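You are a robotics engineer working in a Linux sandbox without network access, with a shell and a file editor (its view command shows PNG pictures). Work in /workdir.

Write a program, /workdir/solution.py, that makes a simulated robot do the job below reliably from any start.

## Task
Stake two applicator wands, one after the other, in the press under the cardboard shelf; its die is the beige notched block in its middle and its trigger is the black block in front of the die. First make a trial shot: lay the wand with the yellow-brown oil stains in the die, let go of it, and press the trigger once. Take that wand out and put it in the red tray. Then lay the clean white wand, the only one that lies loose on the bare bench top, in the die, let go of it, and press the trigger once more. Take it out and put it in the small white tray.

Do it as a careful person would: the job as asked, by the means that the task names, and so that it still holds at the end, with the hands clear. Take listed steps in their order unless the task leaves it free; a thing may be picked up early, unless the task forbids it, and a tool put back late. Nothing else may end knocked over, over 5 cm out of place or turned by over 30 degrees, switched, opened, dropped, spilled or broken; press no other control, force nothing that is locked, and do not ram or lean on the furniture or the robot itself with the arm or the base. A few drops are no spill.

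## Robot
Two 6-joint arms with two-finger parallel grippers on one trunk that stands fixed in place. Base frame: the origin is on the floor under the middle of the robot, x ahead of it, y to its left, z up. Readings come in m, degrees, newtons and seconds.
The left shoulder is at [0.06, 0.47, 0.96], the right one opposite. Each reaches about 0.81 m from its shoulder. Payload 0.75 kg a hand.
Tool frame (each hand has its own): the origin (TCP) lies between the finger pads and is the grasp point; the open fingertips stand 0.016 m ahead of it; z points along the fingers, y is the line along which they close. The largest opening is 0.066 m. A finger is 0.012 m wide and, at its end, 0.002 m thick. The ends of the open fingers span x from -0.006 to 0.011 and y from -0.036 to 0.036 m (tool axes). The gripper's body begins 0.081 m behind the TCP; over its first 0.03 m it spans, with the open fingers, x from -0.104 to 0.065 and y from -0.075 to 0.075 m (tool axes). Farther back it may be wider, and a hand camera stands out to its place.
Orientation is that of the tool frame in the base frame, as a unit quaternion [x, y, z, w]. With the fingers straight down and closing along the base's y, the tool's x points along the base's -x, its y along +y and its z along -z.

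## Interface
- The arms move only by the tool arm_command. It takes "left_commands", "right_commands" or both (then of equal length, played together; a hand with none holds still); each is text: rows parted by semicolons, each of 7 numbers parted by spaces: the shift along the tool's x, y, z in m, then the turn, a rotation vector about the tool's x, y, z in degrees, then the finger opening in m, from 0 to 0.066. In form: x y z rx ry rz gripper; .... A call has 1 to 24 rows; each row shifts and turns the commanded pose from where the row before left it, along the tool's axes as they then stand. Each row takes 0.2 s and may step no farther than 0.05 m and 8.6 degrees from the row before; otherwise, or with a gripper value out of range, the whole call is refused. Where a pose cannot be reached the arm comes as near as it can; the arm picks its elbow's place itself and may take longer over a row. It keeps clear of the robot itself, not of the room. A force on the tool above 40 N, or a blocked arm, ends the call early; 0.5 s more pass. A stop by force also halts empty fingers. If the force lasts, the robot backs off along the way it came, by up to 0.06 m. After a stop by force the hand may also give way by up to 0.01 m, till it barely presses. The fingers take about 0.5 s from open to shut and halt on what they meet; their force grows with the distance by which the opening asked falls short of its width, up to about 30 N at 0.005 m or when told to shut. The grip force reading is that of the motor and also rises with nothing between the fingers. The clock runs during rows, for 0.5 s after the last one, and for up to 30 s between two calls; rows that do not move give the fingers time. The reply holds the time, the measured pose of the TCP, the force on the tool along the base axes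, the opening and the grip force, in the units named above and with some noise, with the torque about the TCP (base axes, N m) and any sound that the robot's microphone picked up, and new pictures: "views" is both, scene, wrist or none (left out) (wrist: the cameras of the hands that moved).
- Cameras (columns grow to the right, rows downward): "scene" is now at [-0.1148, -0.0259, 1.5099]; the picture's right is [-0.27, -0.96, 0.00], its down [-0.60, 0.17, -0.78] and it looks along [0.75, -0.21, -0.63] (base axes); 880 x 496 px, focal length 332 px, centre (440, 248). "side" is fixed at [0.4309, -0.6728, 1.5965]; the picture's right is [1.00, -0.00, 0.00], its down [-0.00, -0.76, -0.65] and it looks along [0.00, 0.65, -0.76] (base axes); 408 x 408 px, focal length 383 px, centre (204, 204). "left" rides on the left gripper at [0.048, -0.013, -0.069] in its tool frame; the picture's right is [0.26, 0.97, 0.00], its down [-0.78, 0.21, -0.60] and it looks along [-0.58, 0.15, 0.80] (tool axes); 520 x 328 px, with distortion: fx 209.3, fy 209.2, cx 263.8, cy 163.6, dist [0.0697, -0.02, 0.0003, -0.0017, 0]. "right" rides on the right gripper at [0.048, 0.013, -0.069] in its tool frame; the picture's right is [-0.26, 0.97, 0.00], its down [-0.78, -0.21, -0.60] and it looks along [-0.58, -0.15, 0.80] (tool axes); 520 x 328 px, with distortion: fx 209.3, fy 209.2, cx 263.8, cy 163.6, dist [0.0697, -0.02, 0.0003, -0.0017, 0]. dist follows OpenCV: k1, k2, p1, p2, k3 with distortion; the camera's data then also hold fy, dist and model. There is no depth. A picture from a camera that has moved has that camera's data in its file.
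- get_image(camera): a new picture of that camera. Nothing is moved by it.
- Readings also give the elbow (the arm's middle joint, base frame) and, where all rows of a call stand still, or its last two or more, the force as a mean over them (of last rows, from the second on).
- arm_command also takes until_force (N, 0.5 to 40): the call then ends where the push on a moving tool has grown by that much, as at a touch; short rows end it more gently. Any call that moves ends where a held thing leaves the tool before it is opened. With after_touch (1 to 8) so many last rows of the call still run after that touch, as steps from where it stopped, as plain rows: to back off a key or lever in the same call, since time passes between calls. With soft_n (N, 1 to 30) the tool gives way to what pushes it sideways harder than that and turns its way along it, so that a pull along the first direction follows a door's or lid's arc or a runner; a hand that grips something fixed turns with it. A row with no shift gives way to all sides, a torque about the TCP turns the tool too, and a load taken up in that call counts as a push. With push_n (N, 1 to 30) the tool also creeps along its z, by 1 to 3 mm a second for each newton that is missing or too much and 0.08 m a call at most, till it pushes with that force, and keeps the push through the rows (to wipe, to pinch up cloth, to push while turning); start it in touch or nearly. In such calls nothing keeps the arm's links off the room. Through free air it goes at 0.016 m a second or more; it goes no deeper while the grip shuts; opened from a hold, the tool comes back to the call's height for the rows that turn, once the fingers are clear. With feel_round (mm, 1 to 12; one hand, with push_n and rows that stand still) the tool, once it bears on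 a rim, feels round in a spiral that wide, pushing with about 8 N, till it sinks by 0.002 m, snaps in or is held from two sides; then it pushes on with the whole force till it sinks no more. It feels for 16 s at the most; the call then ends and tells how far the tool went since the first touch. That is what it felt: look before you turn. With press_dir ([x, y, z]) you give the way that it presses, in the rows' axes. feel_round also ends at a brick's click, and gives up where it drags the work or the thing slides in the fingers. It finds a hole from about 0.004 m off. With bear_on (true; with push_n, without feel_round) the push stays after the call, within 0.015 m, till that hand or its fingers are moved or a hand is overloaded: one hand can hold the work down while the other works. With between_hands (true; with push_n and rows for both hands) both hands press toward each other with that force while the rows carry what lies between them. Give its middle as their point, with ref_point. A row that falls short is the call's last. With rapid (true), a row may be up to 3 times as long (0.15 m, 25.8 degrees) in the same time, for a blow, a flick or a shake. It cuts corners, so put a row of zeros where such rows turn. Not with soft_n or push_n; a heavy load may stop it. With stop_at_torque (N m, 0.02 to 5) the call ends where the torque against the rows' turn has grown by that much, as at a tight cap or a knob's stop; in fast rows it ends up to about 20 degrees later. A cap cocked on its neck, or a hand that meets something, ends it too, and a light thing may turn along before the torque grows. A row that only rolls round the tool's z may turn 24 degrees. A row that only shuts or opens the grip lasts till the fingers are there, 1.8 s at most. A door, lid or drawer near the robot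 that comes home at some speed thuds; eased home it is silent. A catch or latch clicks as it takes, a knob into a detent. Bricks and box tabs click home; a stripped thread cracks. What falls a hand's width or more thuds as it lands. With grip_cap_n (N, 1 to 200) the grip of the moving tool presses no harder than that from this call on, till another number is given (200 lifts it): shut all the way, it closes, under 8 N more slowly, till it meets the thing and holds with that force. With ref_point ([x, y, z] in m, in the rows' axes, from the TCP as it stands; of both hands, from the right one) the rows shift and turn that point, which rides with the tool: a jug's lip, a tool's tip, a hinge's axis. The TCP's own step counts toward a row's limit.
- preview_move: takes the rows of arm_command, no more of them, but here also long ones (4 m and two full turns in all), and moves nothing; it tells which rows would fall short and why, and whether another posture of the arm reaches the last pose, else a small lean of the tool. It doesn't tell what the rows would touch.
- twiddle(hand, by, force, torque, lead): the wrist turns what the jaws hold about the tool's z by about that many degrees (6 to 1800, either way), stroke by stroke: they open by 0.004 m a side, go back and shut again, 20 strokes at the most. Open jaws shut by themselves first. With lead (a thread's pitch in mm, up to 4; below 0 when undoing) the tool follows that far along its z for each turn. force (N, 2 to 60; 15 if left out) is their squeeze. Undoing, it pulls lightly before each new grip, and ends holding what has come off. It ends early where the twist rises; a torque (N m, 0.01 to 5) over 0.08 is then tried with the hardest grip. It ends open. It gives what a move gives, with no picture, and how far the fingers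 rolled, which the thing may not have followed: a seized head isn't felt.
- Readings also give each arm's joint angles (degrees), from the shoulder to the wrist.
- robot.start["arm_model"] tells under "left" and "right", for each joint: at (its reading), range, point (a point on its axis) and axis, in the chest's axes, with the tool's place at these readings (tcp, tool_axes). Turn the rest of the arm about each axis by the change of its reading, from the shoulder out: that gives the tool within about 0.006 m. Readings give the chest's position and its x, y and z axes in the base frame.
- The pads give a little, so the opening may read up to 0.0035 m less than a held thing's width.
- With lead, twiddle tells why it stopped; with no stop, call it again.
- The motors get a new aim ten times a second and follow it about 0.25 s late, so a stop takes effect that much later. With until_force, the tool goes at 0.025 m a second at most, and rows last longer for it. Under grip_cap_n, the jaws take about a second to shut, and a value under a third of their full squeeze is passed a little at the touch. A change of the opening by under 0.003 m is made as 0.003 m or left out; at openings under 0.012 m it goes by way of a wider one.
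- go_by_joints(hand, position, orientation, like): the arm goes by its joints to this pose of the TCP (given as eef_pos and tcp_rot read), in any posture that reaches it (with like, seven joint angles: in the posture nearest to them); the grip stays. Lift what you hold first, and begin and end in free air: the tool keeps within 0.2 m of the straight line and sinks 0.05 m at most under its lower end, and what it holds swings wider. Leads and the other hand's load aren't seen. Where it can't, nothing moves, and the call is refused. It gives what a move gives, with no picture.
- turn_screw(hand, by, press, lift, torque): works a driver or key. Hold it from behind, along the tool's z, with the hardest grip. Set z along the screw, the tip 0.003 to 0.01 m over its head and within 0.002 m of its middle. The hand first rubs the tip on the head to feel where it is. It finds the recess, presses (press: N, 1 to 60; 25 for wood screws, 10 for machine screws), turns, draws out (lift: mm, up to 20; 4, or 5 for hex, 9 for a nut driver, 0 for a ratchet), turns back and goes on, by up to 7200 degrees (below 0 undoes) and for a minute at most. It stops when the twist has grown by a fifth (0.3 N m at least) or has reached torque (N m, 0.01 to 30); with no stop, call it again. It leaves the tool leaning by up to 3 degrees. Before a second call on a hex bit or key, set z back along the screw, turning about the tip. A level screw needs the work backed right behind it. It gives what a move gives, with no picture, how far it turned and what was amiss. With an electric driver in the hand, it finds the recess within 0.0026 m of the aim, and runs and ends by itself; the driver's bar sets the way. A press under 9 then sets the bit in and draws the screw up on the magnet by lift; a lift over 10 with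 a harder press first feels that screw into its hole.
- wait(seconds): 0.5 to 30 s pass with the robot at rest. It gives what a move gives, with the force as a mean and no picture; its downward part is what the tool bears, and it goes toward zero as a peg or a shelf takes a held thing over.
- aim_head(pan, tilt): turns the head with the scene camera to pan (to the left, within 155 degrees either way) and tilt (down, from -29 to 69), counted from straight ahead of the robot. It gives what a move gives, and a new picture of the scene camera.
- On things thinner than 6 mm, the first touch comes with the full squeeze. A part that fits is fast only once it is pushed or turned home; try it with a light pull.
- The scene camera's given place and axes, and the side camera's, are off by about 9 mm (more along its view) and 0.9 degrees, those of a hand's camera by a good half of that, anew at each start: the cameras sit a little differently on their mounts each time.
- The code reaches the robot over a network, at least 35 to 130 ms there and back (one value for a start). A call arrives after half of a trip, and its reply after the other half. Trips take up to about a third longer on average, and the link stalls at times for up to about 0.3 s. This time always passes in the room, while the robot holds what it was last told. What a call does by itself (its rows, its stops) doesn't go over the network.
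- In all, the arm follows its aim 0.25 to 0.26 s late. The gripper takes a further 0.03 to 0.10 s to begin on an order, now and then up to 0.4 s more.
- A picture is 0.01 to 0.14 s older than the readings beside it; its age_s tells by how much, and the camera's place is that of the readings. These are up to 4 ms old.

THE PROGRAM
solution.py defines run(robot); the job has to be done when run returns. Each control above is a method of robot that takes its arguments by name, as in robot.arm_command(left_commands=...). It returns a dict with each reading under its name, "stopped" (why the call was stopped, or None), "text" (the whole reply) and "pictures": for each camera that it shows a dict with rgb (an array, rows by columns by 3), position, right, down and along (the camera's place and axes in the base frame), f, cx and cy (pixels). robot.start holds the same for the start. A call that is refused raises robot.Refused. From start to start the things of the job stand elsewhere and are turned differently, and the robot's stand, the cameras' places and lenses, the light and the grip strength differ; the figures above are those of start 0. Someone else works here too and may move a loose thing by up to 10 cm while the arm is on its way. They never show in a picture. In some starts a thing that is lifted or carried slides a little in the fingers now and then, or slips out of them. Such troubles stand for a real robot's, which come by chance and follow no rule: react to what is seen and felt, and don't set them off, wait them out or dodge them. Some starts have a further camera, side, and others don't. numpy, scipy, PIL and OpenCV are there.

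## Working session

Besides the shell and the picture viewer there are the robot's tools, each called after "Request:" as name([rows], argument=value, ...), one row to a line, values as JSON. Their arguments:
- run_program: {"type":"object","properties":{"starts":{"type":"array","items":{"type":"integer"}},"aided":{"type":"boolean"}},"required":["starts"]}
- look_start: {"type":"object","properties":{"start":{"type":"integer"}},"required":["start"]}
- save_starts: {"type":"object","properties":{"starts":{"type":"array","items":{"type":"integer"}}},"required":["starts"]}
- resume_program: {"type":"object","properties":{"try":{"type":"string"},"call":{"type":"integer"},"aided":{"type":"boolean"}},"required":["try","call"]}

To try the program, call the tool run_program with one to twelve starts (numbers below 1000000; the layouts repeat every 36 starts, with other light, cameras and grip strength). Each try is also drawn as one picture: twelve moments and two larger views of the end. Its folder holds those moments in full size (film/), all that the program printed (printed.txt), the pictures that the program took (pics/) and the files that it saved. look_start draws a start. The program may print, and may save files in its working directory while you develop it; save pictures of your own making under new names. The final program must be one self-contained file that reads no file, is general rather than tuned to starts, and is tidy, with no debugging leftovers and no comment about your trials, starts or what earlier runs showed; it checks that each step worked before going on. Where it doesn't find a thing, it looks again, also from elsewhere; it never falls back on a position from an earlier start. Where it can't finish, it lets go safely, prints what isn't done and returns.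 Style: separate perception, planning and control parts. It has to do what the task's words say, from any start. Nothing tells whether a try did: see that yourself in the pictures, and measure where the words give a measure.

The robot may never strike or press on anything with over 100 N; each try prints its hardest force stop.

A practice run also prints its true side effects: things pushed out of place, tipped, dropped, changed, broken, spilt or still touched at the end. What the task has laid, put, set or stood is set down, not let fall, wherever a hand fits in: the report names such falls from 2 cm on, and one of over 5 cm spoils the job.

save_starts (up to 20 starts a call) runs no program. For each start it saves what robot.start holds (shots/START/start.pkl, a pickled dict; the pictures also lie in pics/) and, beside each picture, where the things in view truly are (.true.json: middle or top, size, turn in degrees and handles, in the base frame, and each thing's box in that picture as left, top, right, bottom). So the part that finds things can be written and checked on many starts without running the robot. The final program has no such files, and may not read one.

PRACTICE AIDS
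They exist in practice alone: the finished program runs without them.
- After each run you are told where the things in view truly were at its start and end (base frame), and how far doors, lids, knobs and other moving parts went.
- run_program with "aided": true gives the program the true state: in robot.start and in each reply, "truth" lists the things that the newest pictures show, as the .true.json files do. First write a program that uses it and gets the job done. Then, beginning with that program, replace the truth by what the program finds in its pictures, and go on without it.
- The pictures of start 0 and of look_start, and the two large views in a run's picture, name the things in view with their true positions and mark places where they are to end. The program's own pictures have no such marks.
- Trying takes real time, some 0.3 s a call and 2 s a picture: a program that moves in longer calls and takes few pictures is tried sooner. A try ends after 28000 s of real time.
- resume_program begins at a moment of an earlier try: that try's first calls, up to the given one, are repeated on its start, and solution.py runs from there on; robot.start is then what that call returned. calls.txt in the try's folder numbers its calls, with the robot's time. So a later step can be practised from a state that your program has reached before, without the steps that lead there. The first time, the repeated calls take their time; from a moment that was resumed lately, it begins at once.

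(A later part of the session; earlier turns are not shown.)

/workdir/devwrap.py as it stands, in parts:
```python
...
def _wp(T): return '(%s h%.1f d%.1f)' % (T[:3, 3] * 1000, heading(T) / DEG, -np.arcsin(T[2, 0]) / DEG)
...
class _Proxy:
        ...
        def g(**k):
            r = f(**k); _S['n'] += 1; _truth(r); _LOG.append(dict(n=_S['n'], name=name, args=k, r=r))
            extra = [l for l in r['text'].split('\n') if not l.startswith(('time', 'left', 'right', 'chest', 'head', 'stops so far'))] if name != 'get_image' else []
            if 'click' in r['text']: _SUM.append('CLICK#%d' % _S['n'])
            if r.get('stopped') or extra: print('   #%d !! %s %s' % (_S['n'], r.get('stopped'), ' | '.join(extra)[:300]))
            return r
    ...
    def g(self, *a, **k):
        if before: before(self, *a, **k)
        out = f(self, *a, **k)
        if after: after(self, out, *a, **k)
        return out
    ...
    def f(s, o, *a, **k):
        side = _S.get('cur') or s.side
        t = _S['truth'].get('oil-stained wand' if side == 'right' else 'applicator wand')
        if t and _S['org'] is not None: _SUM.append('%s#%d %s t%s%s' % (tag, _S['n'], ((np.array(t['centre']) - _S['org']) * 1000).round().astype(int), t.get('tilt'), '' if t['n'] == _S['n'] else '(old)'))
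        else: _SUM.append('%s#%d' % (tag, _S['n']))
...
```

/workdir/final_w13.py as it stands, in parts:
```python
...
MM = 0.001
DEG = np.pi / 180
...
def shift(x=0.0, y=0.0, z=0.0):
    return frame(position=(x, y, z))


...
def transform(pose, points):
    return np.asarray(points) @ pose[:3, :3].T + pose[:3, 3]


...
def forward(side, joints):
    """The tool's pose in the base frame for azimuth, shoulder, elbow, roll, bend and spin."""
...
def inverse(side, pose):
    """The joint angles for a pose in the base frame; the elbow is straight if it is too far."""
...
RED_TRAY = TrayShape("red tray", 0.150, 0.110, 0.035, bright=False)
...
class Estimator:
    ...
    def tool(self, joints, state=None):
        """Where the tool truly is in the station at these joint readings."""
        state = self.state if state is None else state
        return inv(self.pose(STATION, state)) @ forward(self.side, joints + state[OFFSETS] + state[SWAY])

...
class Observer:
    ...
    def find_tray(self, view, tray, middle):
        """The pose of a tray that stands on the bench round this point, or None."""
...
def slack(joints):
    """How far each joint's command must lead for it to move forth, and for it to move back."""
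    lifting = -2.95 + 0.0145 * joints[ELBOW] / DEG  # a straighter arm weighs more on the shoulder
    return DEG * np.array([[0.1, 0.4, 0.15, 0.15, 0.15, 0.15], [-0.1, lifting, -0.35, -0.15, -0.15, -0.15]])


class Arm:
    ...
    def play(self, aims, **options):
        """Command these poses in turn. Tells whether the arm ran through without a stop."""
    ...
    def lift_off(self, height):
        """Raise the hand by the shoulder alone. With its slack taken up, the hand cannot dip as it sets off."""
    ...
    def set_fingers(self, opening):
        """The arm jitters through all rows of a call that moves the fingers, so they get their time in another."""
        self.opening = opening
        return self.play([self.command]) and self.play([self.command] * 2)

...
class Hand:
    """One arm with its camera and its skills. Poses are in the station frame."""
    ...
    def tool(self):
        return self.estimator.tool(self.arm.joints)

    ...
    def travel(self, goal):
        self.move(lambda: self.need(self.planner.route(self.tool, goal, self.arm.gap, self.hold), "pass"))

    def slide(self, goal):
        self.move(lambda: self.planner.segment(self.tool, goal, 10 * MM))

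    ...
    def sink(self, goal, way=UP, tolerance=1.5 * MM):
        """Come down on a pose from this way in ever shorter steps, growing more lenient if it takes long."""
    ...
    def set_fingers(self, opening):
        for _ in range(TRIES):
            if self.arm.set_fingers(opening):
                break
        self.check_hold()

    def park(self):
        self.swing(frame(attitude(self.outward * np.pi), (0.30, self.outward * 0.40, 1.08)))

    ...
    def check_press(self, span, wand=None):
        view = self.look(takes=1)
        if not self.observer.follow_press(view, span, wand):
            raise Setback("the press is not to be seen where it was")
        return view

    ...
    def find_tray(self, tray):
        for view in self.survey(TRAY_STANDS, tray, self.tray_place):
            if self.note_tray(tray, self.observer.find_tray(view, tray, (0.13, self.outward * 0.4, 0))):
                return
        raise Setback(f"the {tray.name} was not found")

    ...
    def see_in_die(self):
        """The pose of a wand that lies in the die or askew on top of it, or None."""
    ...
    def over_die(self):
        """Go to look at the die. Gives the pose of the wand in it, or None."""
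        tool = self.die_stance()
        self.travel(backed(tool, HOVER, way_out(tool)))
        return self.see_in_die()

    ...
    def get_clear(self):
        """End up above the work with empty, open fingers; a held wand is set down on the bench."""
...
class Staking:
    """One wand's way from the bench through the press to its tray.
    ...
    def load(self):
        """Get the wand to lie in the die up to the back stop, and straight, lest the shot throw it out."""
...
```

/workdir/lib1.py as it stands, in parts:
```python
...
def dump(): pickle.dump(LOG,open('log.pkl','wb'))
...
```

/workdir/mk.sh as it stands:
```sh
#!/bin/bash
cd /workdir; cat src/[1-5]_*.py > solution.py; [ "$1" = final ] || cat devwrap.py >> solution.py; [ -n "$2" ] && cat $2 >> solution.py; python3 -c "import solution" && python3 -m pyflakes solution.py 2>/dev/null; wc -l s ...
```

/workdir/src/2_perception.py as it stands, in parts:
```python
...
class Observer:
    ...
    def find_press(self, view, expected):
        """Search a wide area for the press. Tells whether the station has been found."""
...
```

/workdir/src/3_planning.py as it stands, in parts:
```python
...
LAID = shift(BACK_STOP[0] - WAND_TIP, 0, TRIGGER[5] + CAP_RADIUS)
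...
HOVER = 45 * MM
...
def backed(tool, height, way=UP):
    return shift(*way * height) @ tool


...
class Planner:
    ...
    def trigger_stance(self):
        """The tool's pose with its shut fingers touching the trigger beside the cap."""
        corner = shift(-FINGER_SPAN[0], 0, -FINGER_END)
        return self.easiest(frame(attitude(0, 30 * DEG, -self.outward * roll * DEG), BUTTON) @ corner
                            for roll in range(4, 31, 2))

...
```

View /workdir/tmp/seq.png

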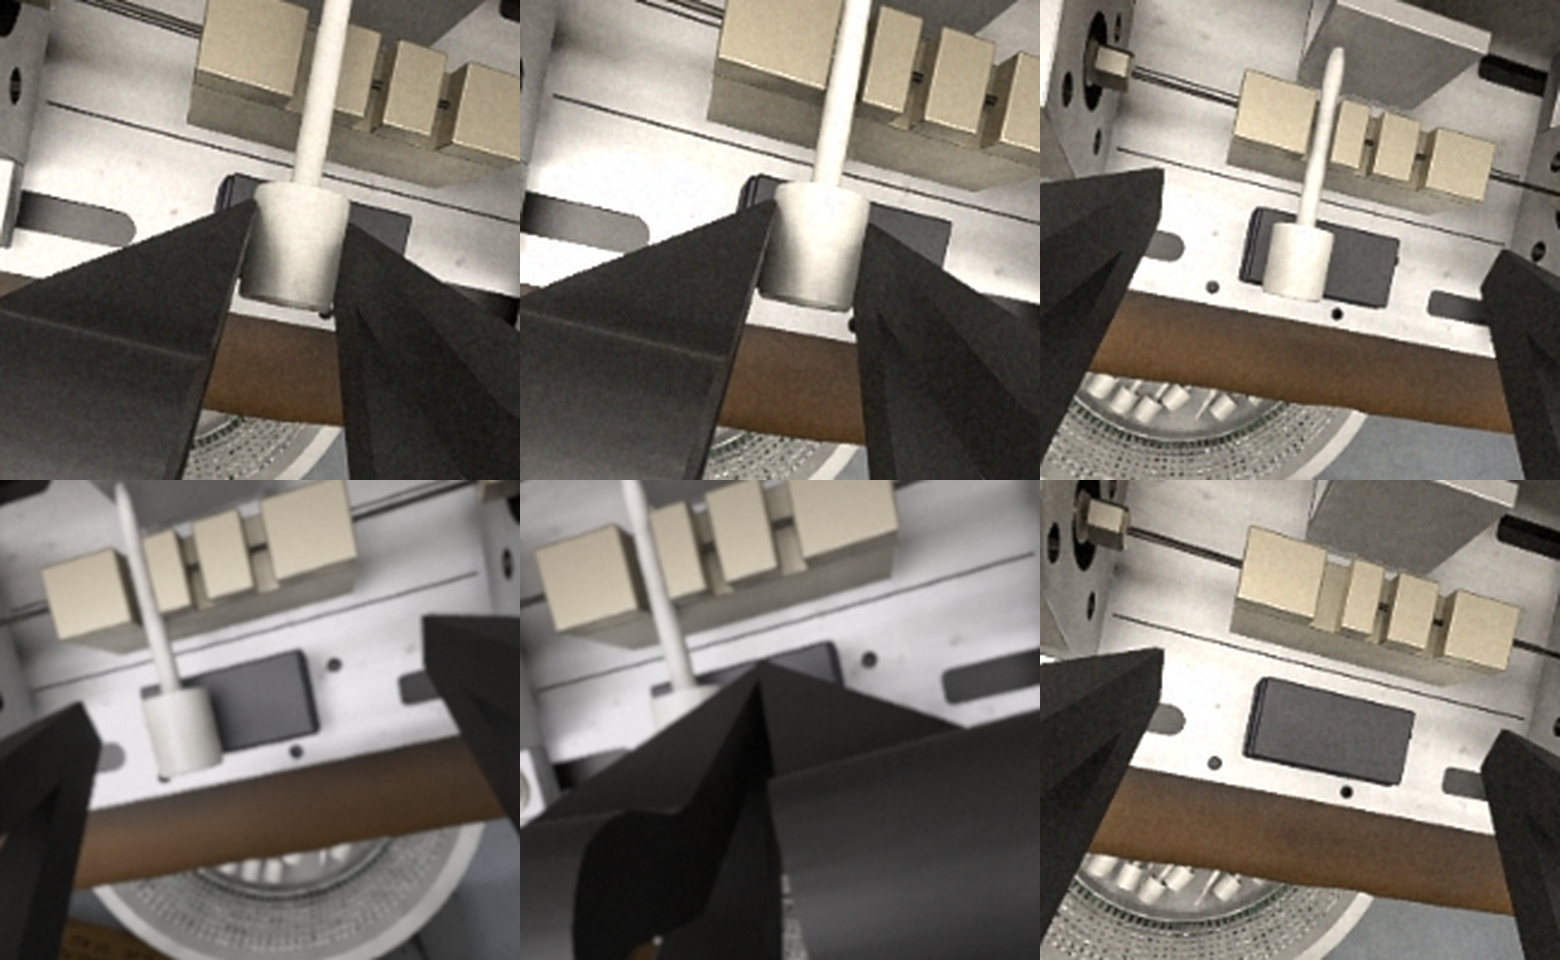

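```bash
cd /workdir; ls runs/056_start72277/pics | tail -2; sed -n 225,286p runs/056_start72277/calls.txt | awk '{printf "%s:%s ",$1,$2}'; echo; tail -32 exp31.py | sed -n 18,40p; ls runs/*/shots.txt; cat runs/03[4-9]*/shots.txt runs/04[0-2]*/shots.txt 2>/dev/null | cut -c1-150 | head -20
```

```text
458_left.json
458_left.png
225:388.1 226:389.3 227:391.1 228:391.9 229:396.5 230:397.3 231:399.2 232:400.0 233:401.5 234:402.7 235:403.5 236:404.9 237:406.1 238:406.9 239:408.5 240:409.5 241:410.5 242:411.5 243:412.7 244:413.9 245:415.1 246:416.7 247:417.7 248:418.7 249:419.4 250:424.2 251:427.8 252:428.6 253:430.5 254:431.5 255:432.7 256:433.5 257:434.8 258:436.0 259:437.2 260:438.2 261:439.2 262:440.2 263:441.2 264:442.2 265:443.4 266:444.6 267:445.8 268:446.9 269:448.1 270:449.9 271:451.1 272:452.1 273:455.7 274:459.6 275:460.4 276:465.4 277:466.2 278:473.1 279:473.9 280:481.1 281:481.8 282:489.7 283:490.5 284:497.9 285:498.6 286:505.9 
            _OFF[0]=shift(26*MM+rng.uniform(-1.5,0.3)*MM,rng.uniform(-.6,.6)*MM)@frame(rot_z(h))@shift(-26*MM)
            right.lay_in_die(); wand=right.see_in_die(); right.arm.clicks=0
            if wand is None or not in_die(wand,3.5*MM): continue
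            w0=wand; n0=_S['n']; t0=tr()
            right.press_trigger(); w1=right.estimator.pose(LYING); n1=_S['n']; right.get_clear(); right.arm.clicks=0
            wand=right.over_die(); ok=wand is not None and in_die(wand)
            res.append(ok)
            out.write('%d %d | %.2f %.2f %.2f | %.2f %.2f %.2f | %d | %s | %s\n'%(n0,n1,w0[0,3]/MM,w0[1,3]/MM,heading(w0)/DEG,w1[0,3]/MM,w1[1,3]/MM,heading(w1)/DEG,ok,t0,tr())); out.flush()
        except Setback as s:
            fails+=1; print('   setback',s)
            try: right.get_clear(); wand=right.over_die()
            except Setback: break
        for e in _LOG:
            if 'r' in e and e['n']: e['r']={k:v for k,v in e['r'].items() if k!='pictures'}
    _SUM.clear(); _SUM.append(''.join('.' if r else 'E' for r in res))
runs/040_start60013/shots.txt
runs/040_start60014/shots.txt
runs/040_start60015/shots.txt
runs/040_start60017/shots.txt
runs/041_start60016/shots.txt
runs/041_start60020/shots.txt
runs/041_start60023/shots.txt
runs/041_start60043/shots.txt
runs/042_start60020/shots.txt
runs/042_start60023/shots.txt
runs/042_start60025/shots.txt
runs/042_start60043/shots.txt
runs/048_start60025/shots.txt
runs/048_start60043/shots.txt
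runs/049_start60025/shots.txt
runs/049_start60043/shots.txt
83 100 | -14.78 3.13 -4.01 | -14.85 3.20 -4.01 | 0 | [ 1  2 46] 86.0 | [  8 -21  43] 20.0
91 108 | -16.04 3.14 -3.87 | -15.90 3.32 -3.89 | 1 | [ 0  2 46] 86.0 | [-1  1 46] 87.0
147 164 | -14.99 -2.95 3.86 | -14.94 -2.78 4.19 | 1 | [ 1 -2 46] 94.0 | [ 1  0 46] 90.0
200 216 | -15.13 -2.50 3.15 | -15.09 -2.30 3.42 | 1 | [ 1 -2 46] 93.0 | [ 1  0 46] 91.0
250 266 | -14.71 -1.54 2.14 | -14.53 -1.27 2.42 | 1 | [ 1 -1 46] 92.0 | [ 1  0 46] 89.0
304 319 | -14.79 -1.44 1.22 | -14.66 -1.11 1.72 | 1 | [ 1 -1 46] 91.0 | [ 1  0 46] 90.0
353 369 | -15.54 -3.49 4.70 | -15.46 -3.23 5.02 | 1 | [ 0 -2 46] 94.0 | [ 0  0 46] 89.0
407 425 | -15.93 -2.85 3.24 | -16.10 -2.64 3.68 | 1 | [ 0 -2 46] 93.0 | [ 0  0 46] 90.0
459 475 | -14.16 1.83 -1.87 | -14.04 2.04 -2.33 | 1 | [ 2  1 46] 87.0 | [ 2  1 46] 88.0
516 533 | -14.44 -2.36 3.37 | -14.34 -2.03 3.61 | 1 | [ 1 -1 46] 93.0 | [ 1  0 46] 89.0
567 582 | -14.36 -1.99 2.45 | -14.30 -1.50 2.33 | 1 | [ 1 -1 46] 92.0 | [ 1  0 46] 90.0
619 634 | -14.63 2.58 -3.70 | -14.49 2.95 -3.75 | 1 | [ 1  2 46] 85.0 | [ 1  1 46] 88.0
669 686 | -14.27 -2.66 3.14 | -14.26 -2.47 4.32 | 1 | [ 2 -2 46] 93.0 | [ 1 -1 46] 90.0
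723 738 | -14.62 1.55 -2.36 | -14.52 1.75 -2.25 | 1 | [ 1  1 46] 87.0 | [ 1  1 46] 89.0
776 793 | -14.39 2.43 -3.10 | -14.44 2.58 -3.09 | 1 | [ 1  2 46] 86.0 | [ 1  1 46] 89.0
826 842 | -14.26 -1.07 2.16 | -14.21 -0.81 2.22 | 1 | [ 2  0 46] 92.0 | [ 1  1 46] 89.0
881 897 | -14.52 1.92 -1.86 | -14.31 2.24 -2.52 | 1 | [ 1  1 46] 87.0 | [ 2  1 46] 89.0
933 951 | -15.69 -2.60 3.56 | -15.59 -2.43 3.57 | 1 | [ 0 -2 46] 93.0 | [ 0  0 46] 90.0
987 1006 | -15.59 2.05 -3.18 | -15.49 2.24 -3.05 | 1 | [ 0  1 46] 86.0 | [ 0  0 46] 89.0
1043 1063 | -14.46 3.56 -5.06 | -14.37 3.91 -5.11 | 1 | [ 1  2 46] 84.0 | [ 1  0 46] 89.0
```

```bash
cd /workdir; cat runs/040*/shots.txt | awk -F'|' '{n++; if($4==0) print}END{print n}'; cat runs/040*/shots.txt | awk -F'|' '{split($3,a," "); h=a[3]; b=int((h+8)/1.0); N[b]++; if($4==0)E[b]++}END{for(b=0;b<16;b++) if(N[b]) printf "h%d..%d: %d/%d\n", b-8,b-7,E[b],N[b]}'; grep -n "class Estimator" -A42 src/2_perception.py | head -70
cat > exp42.py <<'E'

# ---- experiment: how the wand lay before the shot ----
def _run(robot):
    right=Hand(robot,'right'); _S['cur']='left'; arm=right.arm
    def t(tag):
        a=_S['truth'].get('applicator wand'); f=_S['truth'].get('flocked tip'); g=_S['truth']['middle press trigger']; p=_S['truth'].get('staking pin')
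        _SUM.append('%s %s y%s t%s tip %s trig %.1f pin %.1f\n'%(tag,(np.array(a['centre'])-_S['org'])*1000,a.get('yaw'),a.get('tilt'),f and (np.array(f['centre'])-_S['org'])*1000,g['now']*1000,p['now']*1000 if p else -1))
    right.find_press(shift(0.51,0,0.75)); t('start')
    for k in range(2):
        w=right.over_die(); _SUM.append('seen %s stem y %.2f\n'%(_wp(w),transform(w,(40*MM,0,0))[1]/MM))
    touch=right.planner.trigger_stance(); right.travel(backed(touch,HOVER)); w=right.see_in_die(); _SUM.append('seen %s\n'%_wp(w))
    right.set_fingers(0.0); right.slide(backed(touch,22*MM)); right.check_press(4*MM,LAID); right.sink(backed(touch,5*MM),tolerance=2*MM)
    for _ in range(18):
        if not arm.clicks:
            arm.play([shift(z=-1.5*MM)@arm.command]*2,views='wrist'); t('step')
    arm.lift_off(8*MM); right.get_clear(); w=right.over_die(); t('end')
E
./mk.sh dev exp42.py
```

```text
83 100 | -14.78 3.13 -4.01 | -14.85 3.20 -4.01 | 0 | [ 1  2 46] 86.0 | [  8 -21  43] 20.0
417 433 | -15.64 -3.62 4.63 | -15.77 -3.44 5.24 | 0 | [ 0 -2 46] 95.0 | [ -90   59 -285] 147.0
52
h-6..-5: 0/5
h-5..-4: 1/5
h-4..-3: 0/6
h-3..-2: 0/4
h-2..-1: 0/1
h-1..0: 0/2
h1..2: 0/2
h2..3: 0/7
h3..4: 0/8
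h4..5: 0/8
h5..6: 1/4
323:class Estimator:
324-    """A Kalman filter for one arm and what its camera sees.
325-
326-    Its state holds the errors of the joint readings (a lasting part, and a sway that changes
327-    with the posture) and small corrections to four anchor poses: the camera's mount on the
328-    tool, the station in the base frame, a thing that lies in the station, and a held wand.
329-    """
330-
331-    def __init__(self, side, start):
332-        self.side = side
333-        self.state, self.covariance = np.zeros(36), np.eye(36)
334-        self.covariance[OFFSETS, OFFSETS] = np.diag(np.array([1.2, 1.2, 1.2, 2.5, 2.5, 3.5]) * DEG) ** 2
335-        self.covariance[SWAY, SWAY] = np.eye(6) * SWAY_SPREAD ** 2
336-        self.anchors = {block.start: np.eye(4) for block in (MOUNT, STATION, LYING, HELD)}
337-        self.last_joints = inverse(side, read_pose(start, side))
338-        data = start["pictures"][side]
339-        axes = Rotation.from_matrix(np.array([data["right"], data["down"], data["along"]]).T)
340-        self.set(MOUNT, inv(read_pose(start, side)) @ frame(axes.as_matrix(), data["position"]),
341-                 (5, 5, 5, 0.4, 0.4, 0.4))
342-
343-    def set(self, block, pose, spread):
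344-        """Begin anew for one pose; the spread is in millimetres and degrees, in its own axes."""
345-        self.anchors = {**self.anchors, block.start: pose}
346-        self.state, self.covariance = self.state.copy(), self.covariance.copy()
347-        self.state[block] = self.covariance[block] = self.covariance[:, block] = 0
348-        self.covariance[block, block] = np.diag(np.multiply(spread, [MM] * 3 + [DEG] * 3)) ** 2
349-
350-    def pose(self, block, state=None):
351-        return self.anchors[block.start] @ nudge((self.state if state is None else state)[block])
352-
353-    def tool(self, joints, state=None):
354-        """Where the tool truly is in the station at these joint readings."""
355-        state = self.state if state is None else state
356-        return inv(self.pose(STATION, state)) @ forward(self.side, joints + state[OFFSETS] + state[SWAY])
357-
358-    def joints(self, tool):
359-        """The joint readings that put the tool at this pose in the station."""
360-        return inverse(self.side, self.pose(STATION) @ tool) - self.state[OFFSETS] - self.state[SWAY]
361-
362-    def seen(self, view, block, state=None):
363-        """The pose in the camera of the fingers (MOUNT), the press (STATION) or a thing."""
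364-        camera = self.pose(MOUNT, state)
365-        if block in (STATION, LYING):
1709 solution.py
```

Request:
resume_program(try="056_start72277", call=252, aided=true)

```text
start 72277: the program ran to its end; ended at 481 s after 38 calls; force stops 0; side effects: none; picture: runs/057_start72277/film.png
truly, at the start (base frame, m): oil-stained wand middle [0.465, -0.347, 0.759], turned 0.0 degrees; middle press die top [0.485, -0.043, 0.787], turned -90.0 degrees; middle press trigger middle [0.474, -0.055, 0.785], slid to -0.0 (shut 0.0, open 0.003); reject tray middle [0.663, -0.481, 0.767], turned -86.0 degrees; applicator wand middle [0.495, 0.266, 0.759], turned -71.0 degrees; weighing tray middle [0.6, 0.335, 0.76], turned 0.0 degrees; flocked tip middle [0.461, 0.255, 0.759], turned -71.0 degrees; masking tape roll middle [0.604, 0.208, 0.803], turned -20.0 degrees; wide tape roll middle [0.603, 0.206, 0.772], turned -70.0 degrees; wand stem middle [0.696, 0.119, 0.905], turned 128.0 degrees; square bottle cap middle [0.485, 0.377, 0.763], turned -42.0 degrees; wand stem middle [0.708, 0.069, 0.905], turned 118.0 degrees; wand stem middle [0.694, 0.095, 0.905], turned -72.0 degrees; wand stem middle [0.696, 0.002, 0.905], turned 146.0 degrees; staking pin middle [0.511, -0.122, 0.796], slid to -0.0 (shut 0.0, open 0.006); wand stem middle [0.752, 0.047, 0.905], turned 86.0 degrees
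truly, at the end (base frame, m): oil-stained wand middle [0.659, -0.458, 0.763], turned 54.0 degrees; middle press die top [0.485, -0.043, 0.787], turned -90.0 degrees; middle press trigger middle [0.474, -0.055, 0.785], slid to -0.0 (shut 0.0, open 0.003); reject tray middle [0.663, -0.481, 0.767], turned -86.0 degrees; applicator wand middle [0.487, -0.043, 0.796], turned 89.0 degrees; weighing tray middle [0.6, 0.335, 0.76], turned 0.0 degrees; flocked tip middle [0.522, -0.043, 0.796], turned 89.0 degrees; staking pin middle [0.511, 0.011, 0.796], slid to -0.0 (shut 0.0, open 0.006); staking pin middle [0.511, -0.122, 0.796], slid to -0.0 (shut 0.0, open 0.006); wand stem middle [0.696, 0.002, 0.905], turned 146.0 degrees; wand stem middle [0.708, 0.069, 0.905], turned 118.0 degrees; wand stem middle [0.721, 0.001, 0.905], turned 178.0 degrees; wand stem middle [0.696, 0.119, 0.905], turned 128.0 degrees; cardboard sheet middle [0.737, -0.008, 0.878], turned -90.0 degrees; cardboard sheet middle [0.737, -0.01, 0.885], turned -91.0 degrees; cardboard sheet middle [0.737, -0.012, 0.892], turned -90.0 degrees
truly, parts that move: middle press trigger slides from 0 (shut) to 3 (open) mm: -0 at the start, -0 to 3 on the way, -0 at the end; staking pin slides from 0 (shut) to 6 (open) mm: -0 at the start, -0 to 4.9 on the way, -0 at the end; fan head turns from 0 (shut) to 45 (open) degrees: -0 at the start, -0 to -0 on the way, -0 at the end; fan rotor turns from 0 (shut) to 360 (open) degrees: 0 at the start, 0 to 0 on the way, 0 at the end; middle press air lever turns from 90 (shut) to 0 (open) degrees: 0 at the start, 0 to 0 on the way, 0 at the end
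start [ 2. -1. 46.] y91.0 t90 tip [37. -1. 46.] trig -0.0 pin -0.0
 | die#9 [ 2 -1 46] t90 | seen ([-14.4  -1.3  46. ] h0.8 d-0.0) stem y -0.68
 | die#11 [ 2 -1 46] t90 | seen ([-14.4  -1.2  46. ] h0.8 d-0.0) stem y -0.63
 | die#13 [ 2 -1 46] t90 | seen ([-14.1  -0.5  46. ] h0.4 d-0.0)
 | step [ 2. -1. 46.] y91.0 t90 tip [37. -1. 46.] trig -0.0 pin -0.0
 | step [ 2. -1. 46.] y91.0 t90 tip [37. -1. 46.] trig -0.0 pin -0.0
 | step [ 2. -1. 46.] y91.0 t90 tip [37. -1. 46.] trig -0.0 pin -0.0
 | step [ 2. -1. 46.] y91.0 t90 tip [37. -1. 46.] trig 0.0 pin -0.0
 | step [ 1.  1. 45.] y83.0 t88 tip [36.  0. 46.] trig 1.2 pin -0.0
 | step [ 1.  0. 46.] y85.0 t88 tip [36.  0. 47.] trig 1.7 pin 4.9
 | CLICK#26 | step [ 1.  0. 46.] y85.0 t88 tip [36.  0. 47.] trig 3.0 pin 4.9
 | die#38 [ 2  0 46] t90 | end [ 2.  0. 46.] y89.0 t90 tip [37.  0. 46.] trig -0.0 pin -0.0
 | calls 38 cpu 9
```

```bash
cd /workdir; cat > exp43.py <<'E'

# ---- experiment: which way of pressing throws the wand out ----
def _run(robot):
    right,left=Hand(robot,'right'),Hand(robot,'left'); left.park(); right.park(); _S['cur']='right'; arm=right.arm
    right.find_press(shift(0.51,0,0.75)); st=Staking('w',True,RED_TRAY,right,right); right.find_tray(RED_TRAY); st.load()
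    touch=right.planner.trigger_stance(); right.travel(backed(touch,HOVER)); right.see_in_die()
    right.set_fingers(0.0); right.slide(backed(touch,22*MM)); right.check_press(4*MM,LAID)
    T=_S['truth']; R=[]; out=''; k=int(abs(robot.start['left_contact_force'][0])*10)
    trig=lambda:T['middle press trigger']['now']*1000
    pin=lambda:T['staking pin']['now']*1000 if 'staking pin' in T else -1
    W=lambda:np.r_[(np.array(T['oil-stained wand']['centre'])-_S['org'])*1000,T['oil-stained wand'].get('yaw',0),T['oil-stained wand'].get('tilt',0)]
    def push(d,rows): arm.play([shift(z=-d*MM*s/rows)@arm.command for s in range(1,rows+1)]); seq.append((round(trig(),2),round(pin(),1),arm.clicks,W()))
    while arm.reply['time']<620:
        v='BCDA'[k%4]; k+=1; seq=[]; arm.clicks=0; right.slide(backed(touch,5*MM)); w0=W(); h=(right.tool[2,3]-touch[2,3])/MM; t0=trig()
        if v=='B':
            for i in range(3):
                if not arm.clicks: push(h+5 if i==0 else 3,1)
        if v=='C':
            for i in range(3):
                if not arm.clicks: push(h+5 if i==0 else 3,int((h+5)/.5)+1 if i==0 else 6)
        if v=='D':
            for i in range(16):
                if pin()<1: push(max(h-1.5,1) if i==0 else 1.0 if trig()<.1 else .4,1)
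        if v=='A':
            for i in range(12):
                if not arm.clicks: push(1.5,1)
        c=inverse('right',arm.command); j=arm.joints; c[1]=(j+slack(j)[1])[1]-1.1*DEG; arm.play([forward('right',c)]*2)
        w1=W(); R.append((v,w0,h,t0,seq,w1,trig())); gone=abs(w1[1])>4 or abs(w1[2]-46)>2 or w1[0]<-8
        out+=v+'!'*int(gone)
        if gone: break
        if trig()>.2 or right.tool[2,3]-touch[2,3]<5*MM: arm.lift_off(5*MM)
    _pk.dump(R,open('R.pkl','wb')); _SUM.clear(); _SUM.append(out); right.get_clear()
    for e in _LOG:
        if 'r' in e: e['r']={k:v for k,v in e['r'].items() if k!='pictures'}
E
./mk.sh dev exp43.py
```

```text
1727 solution.py
```

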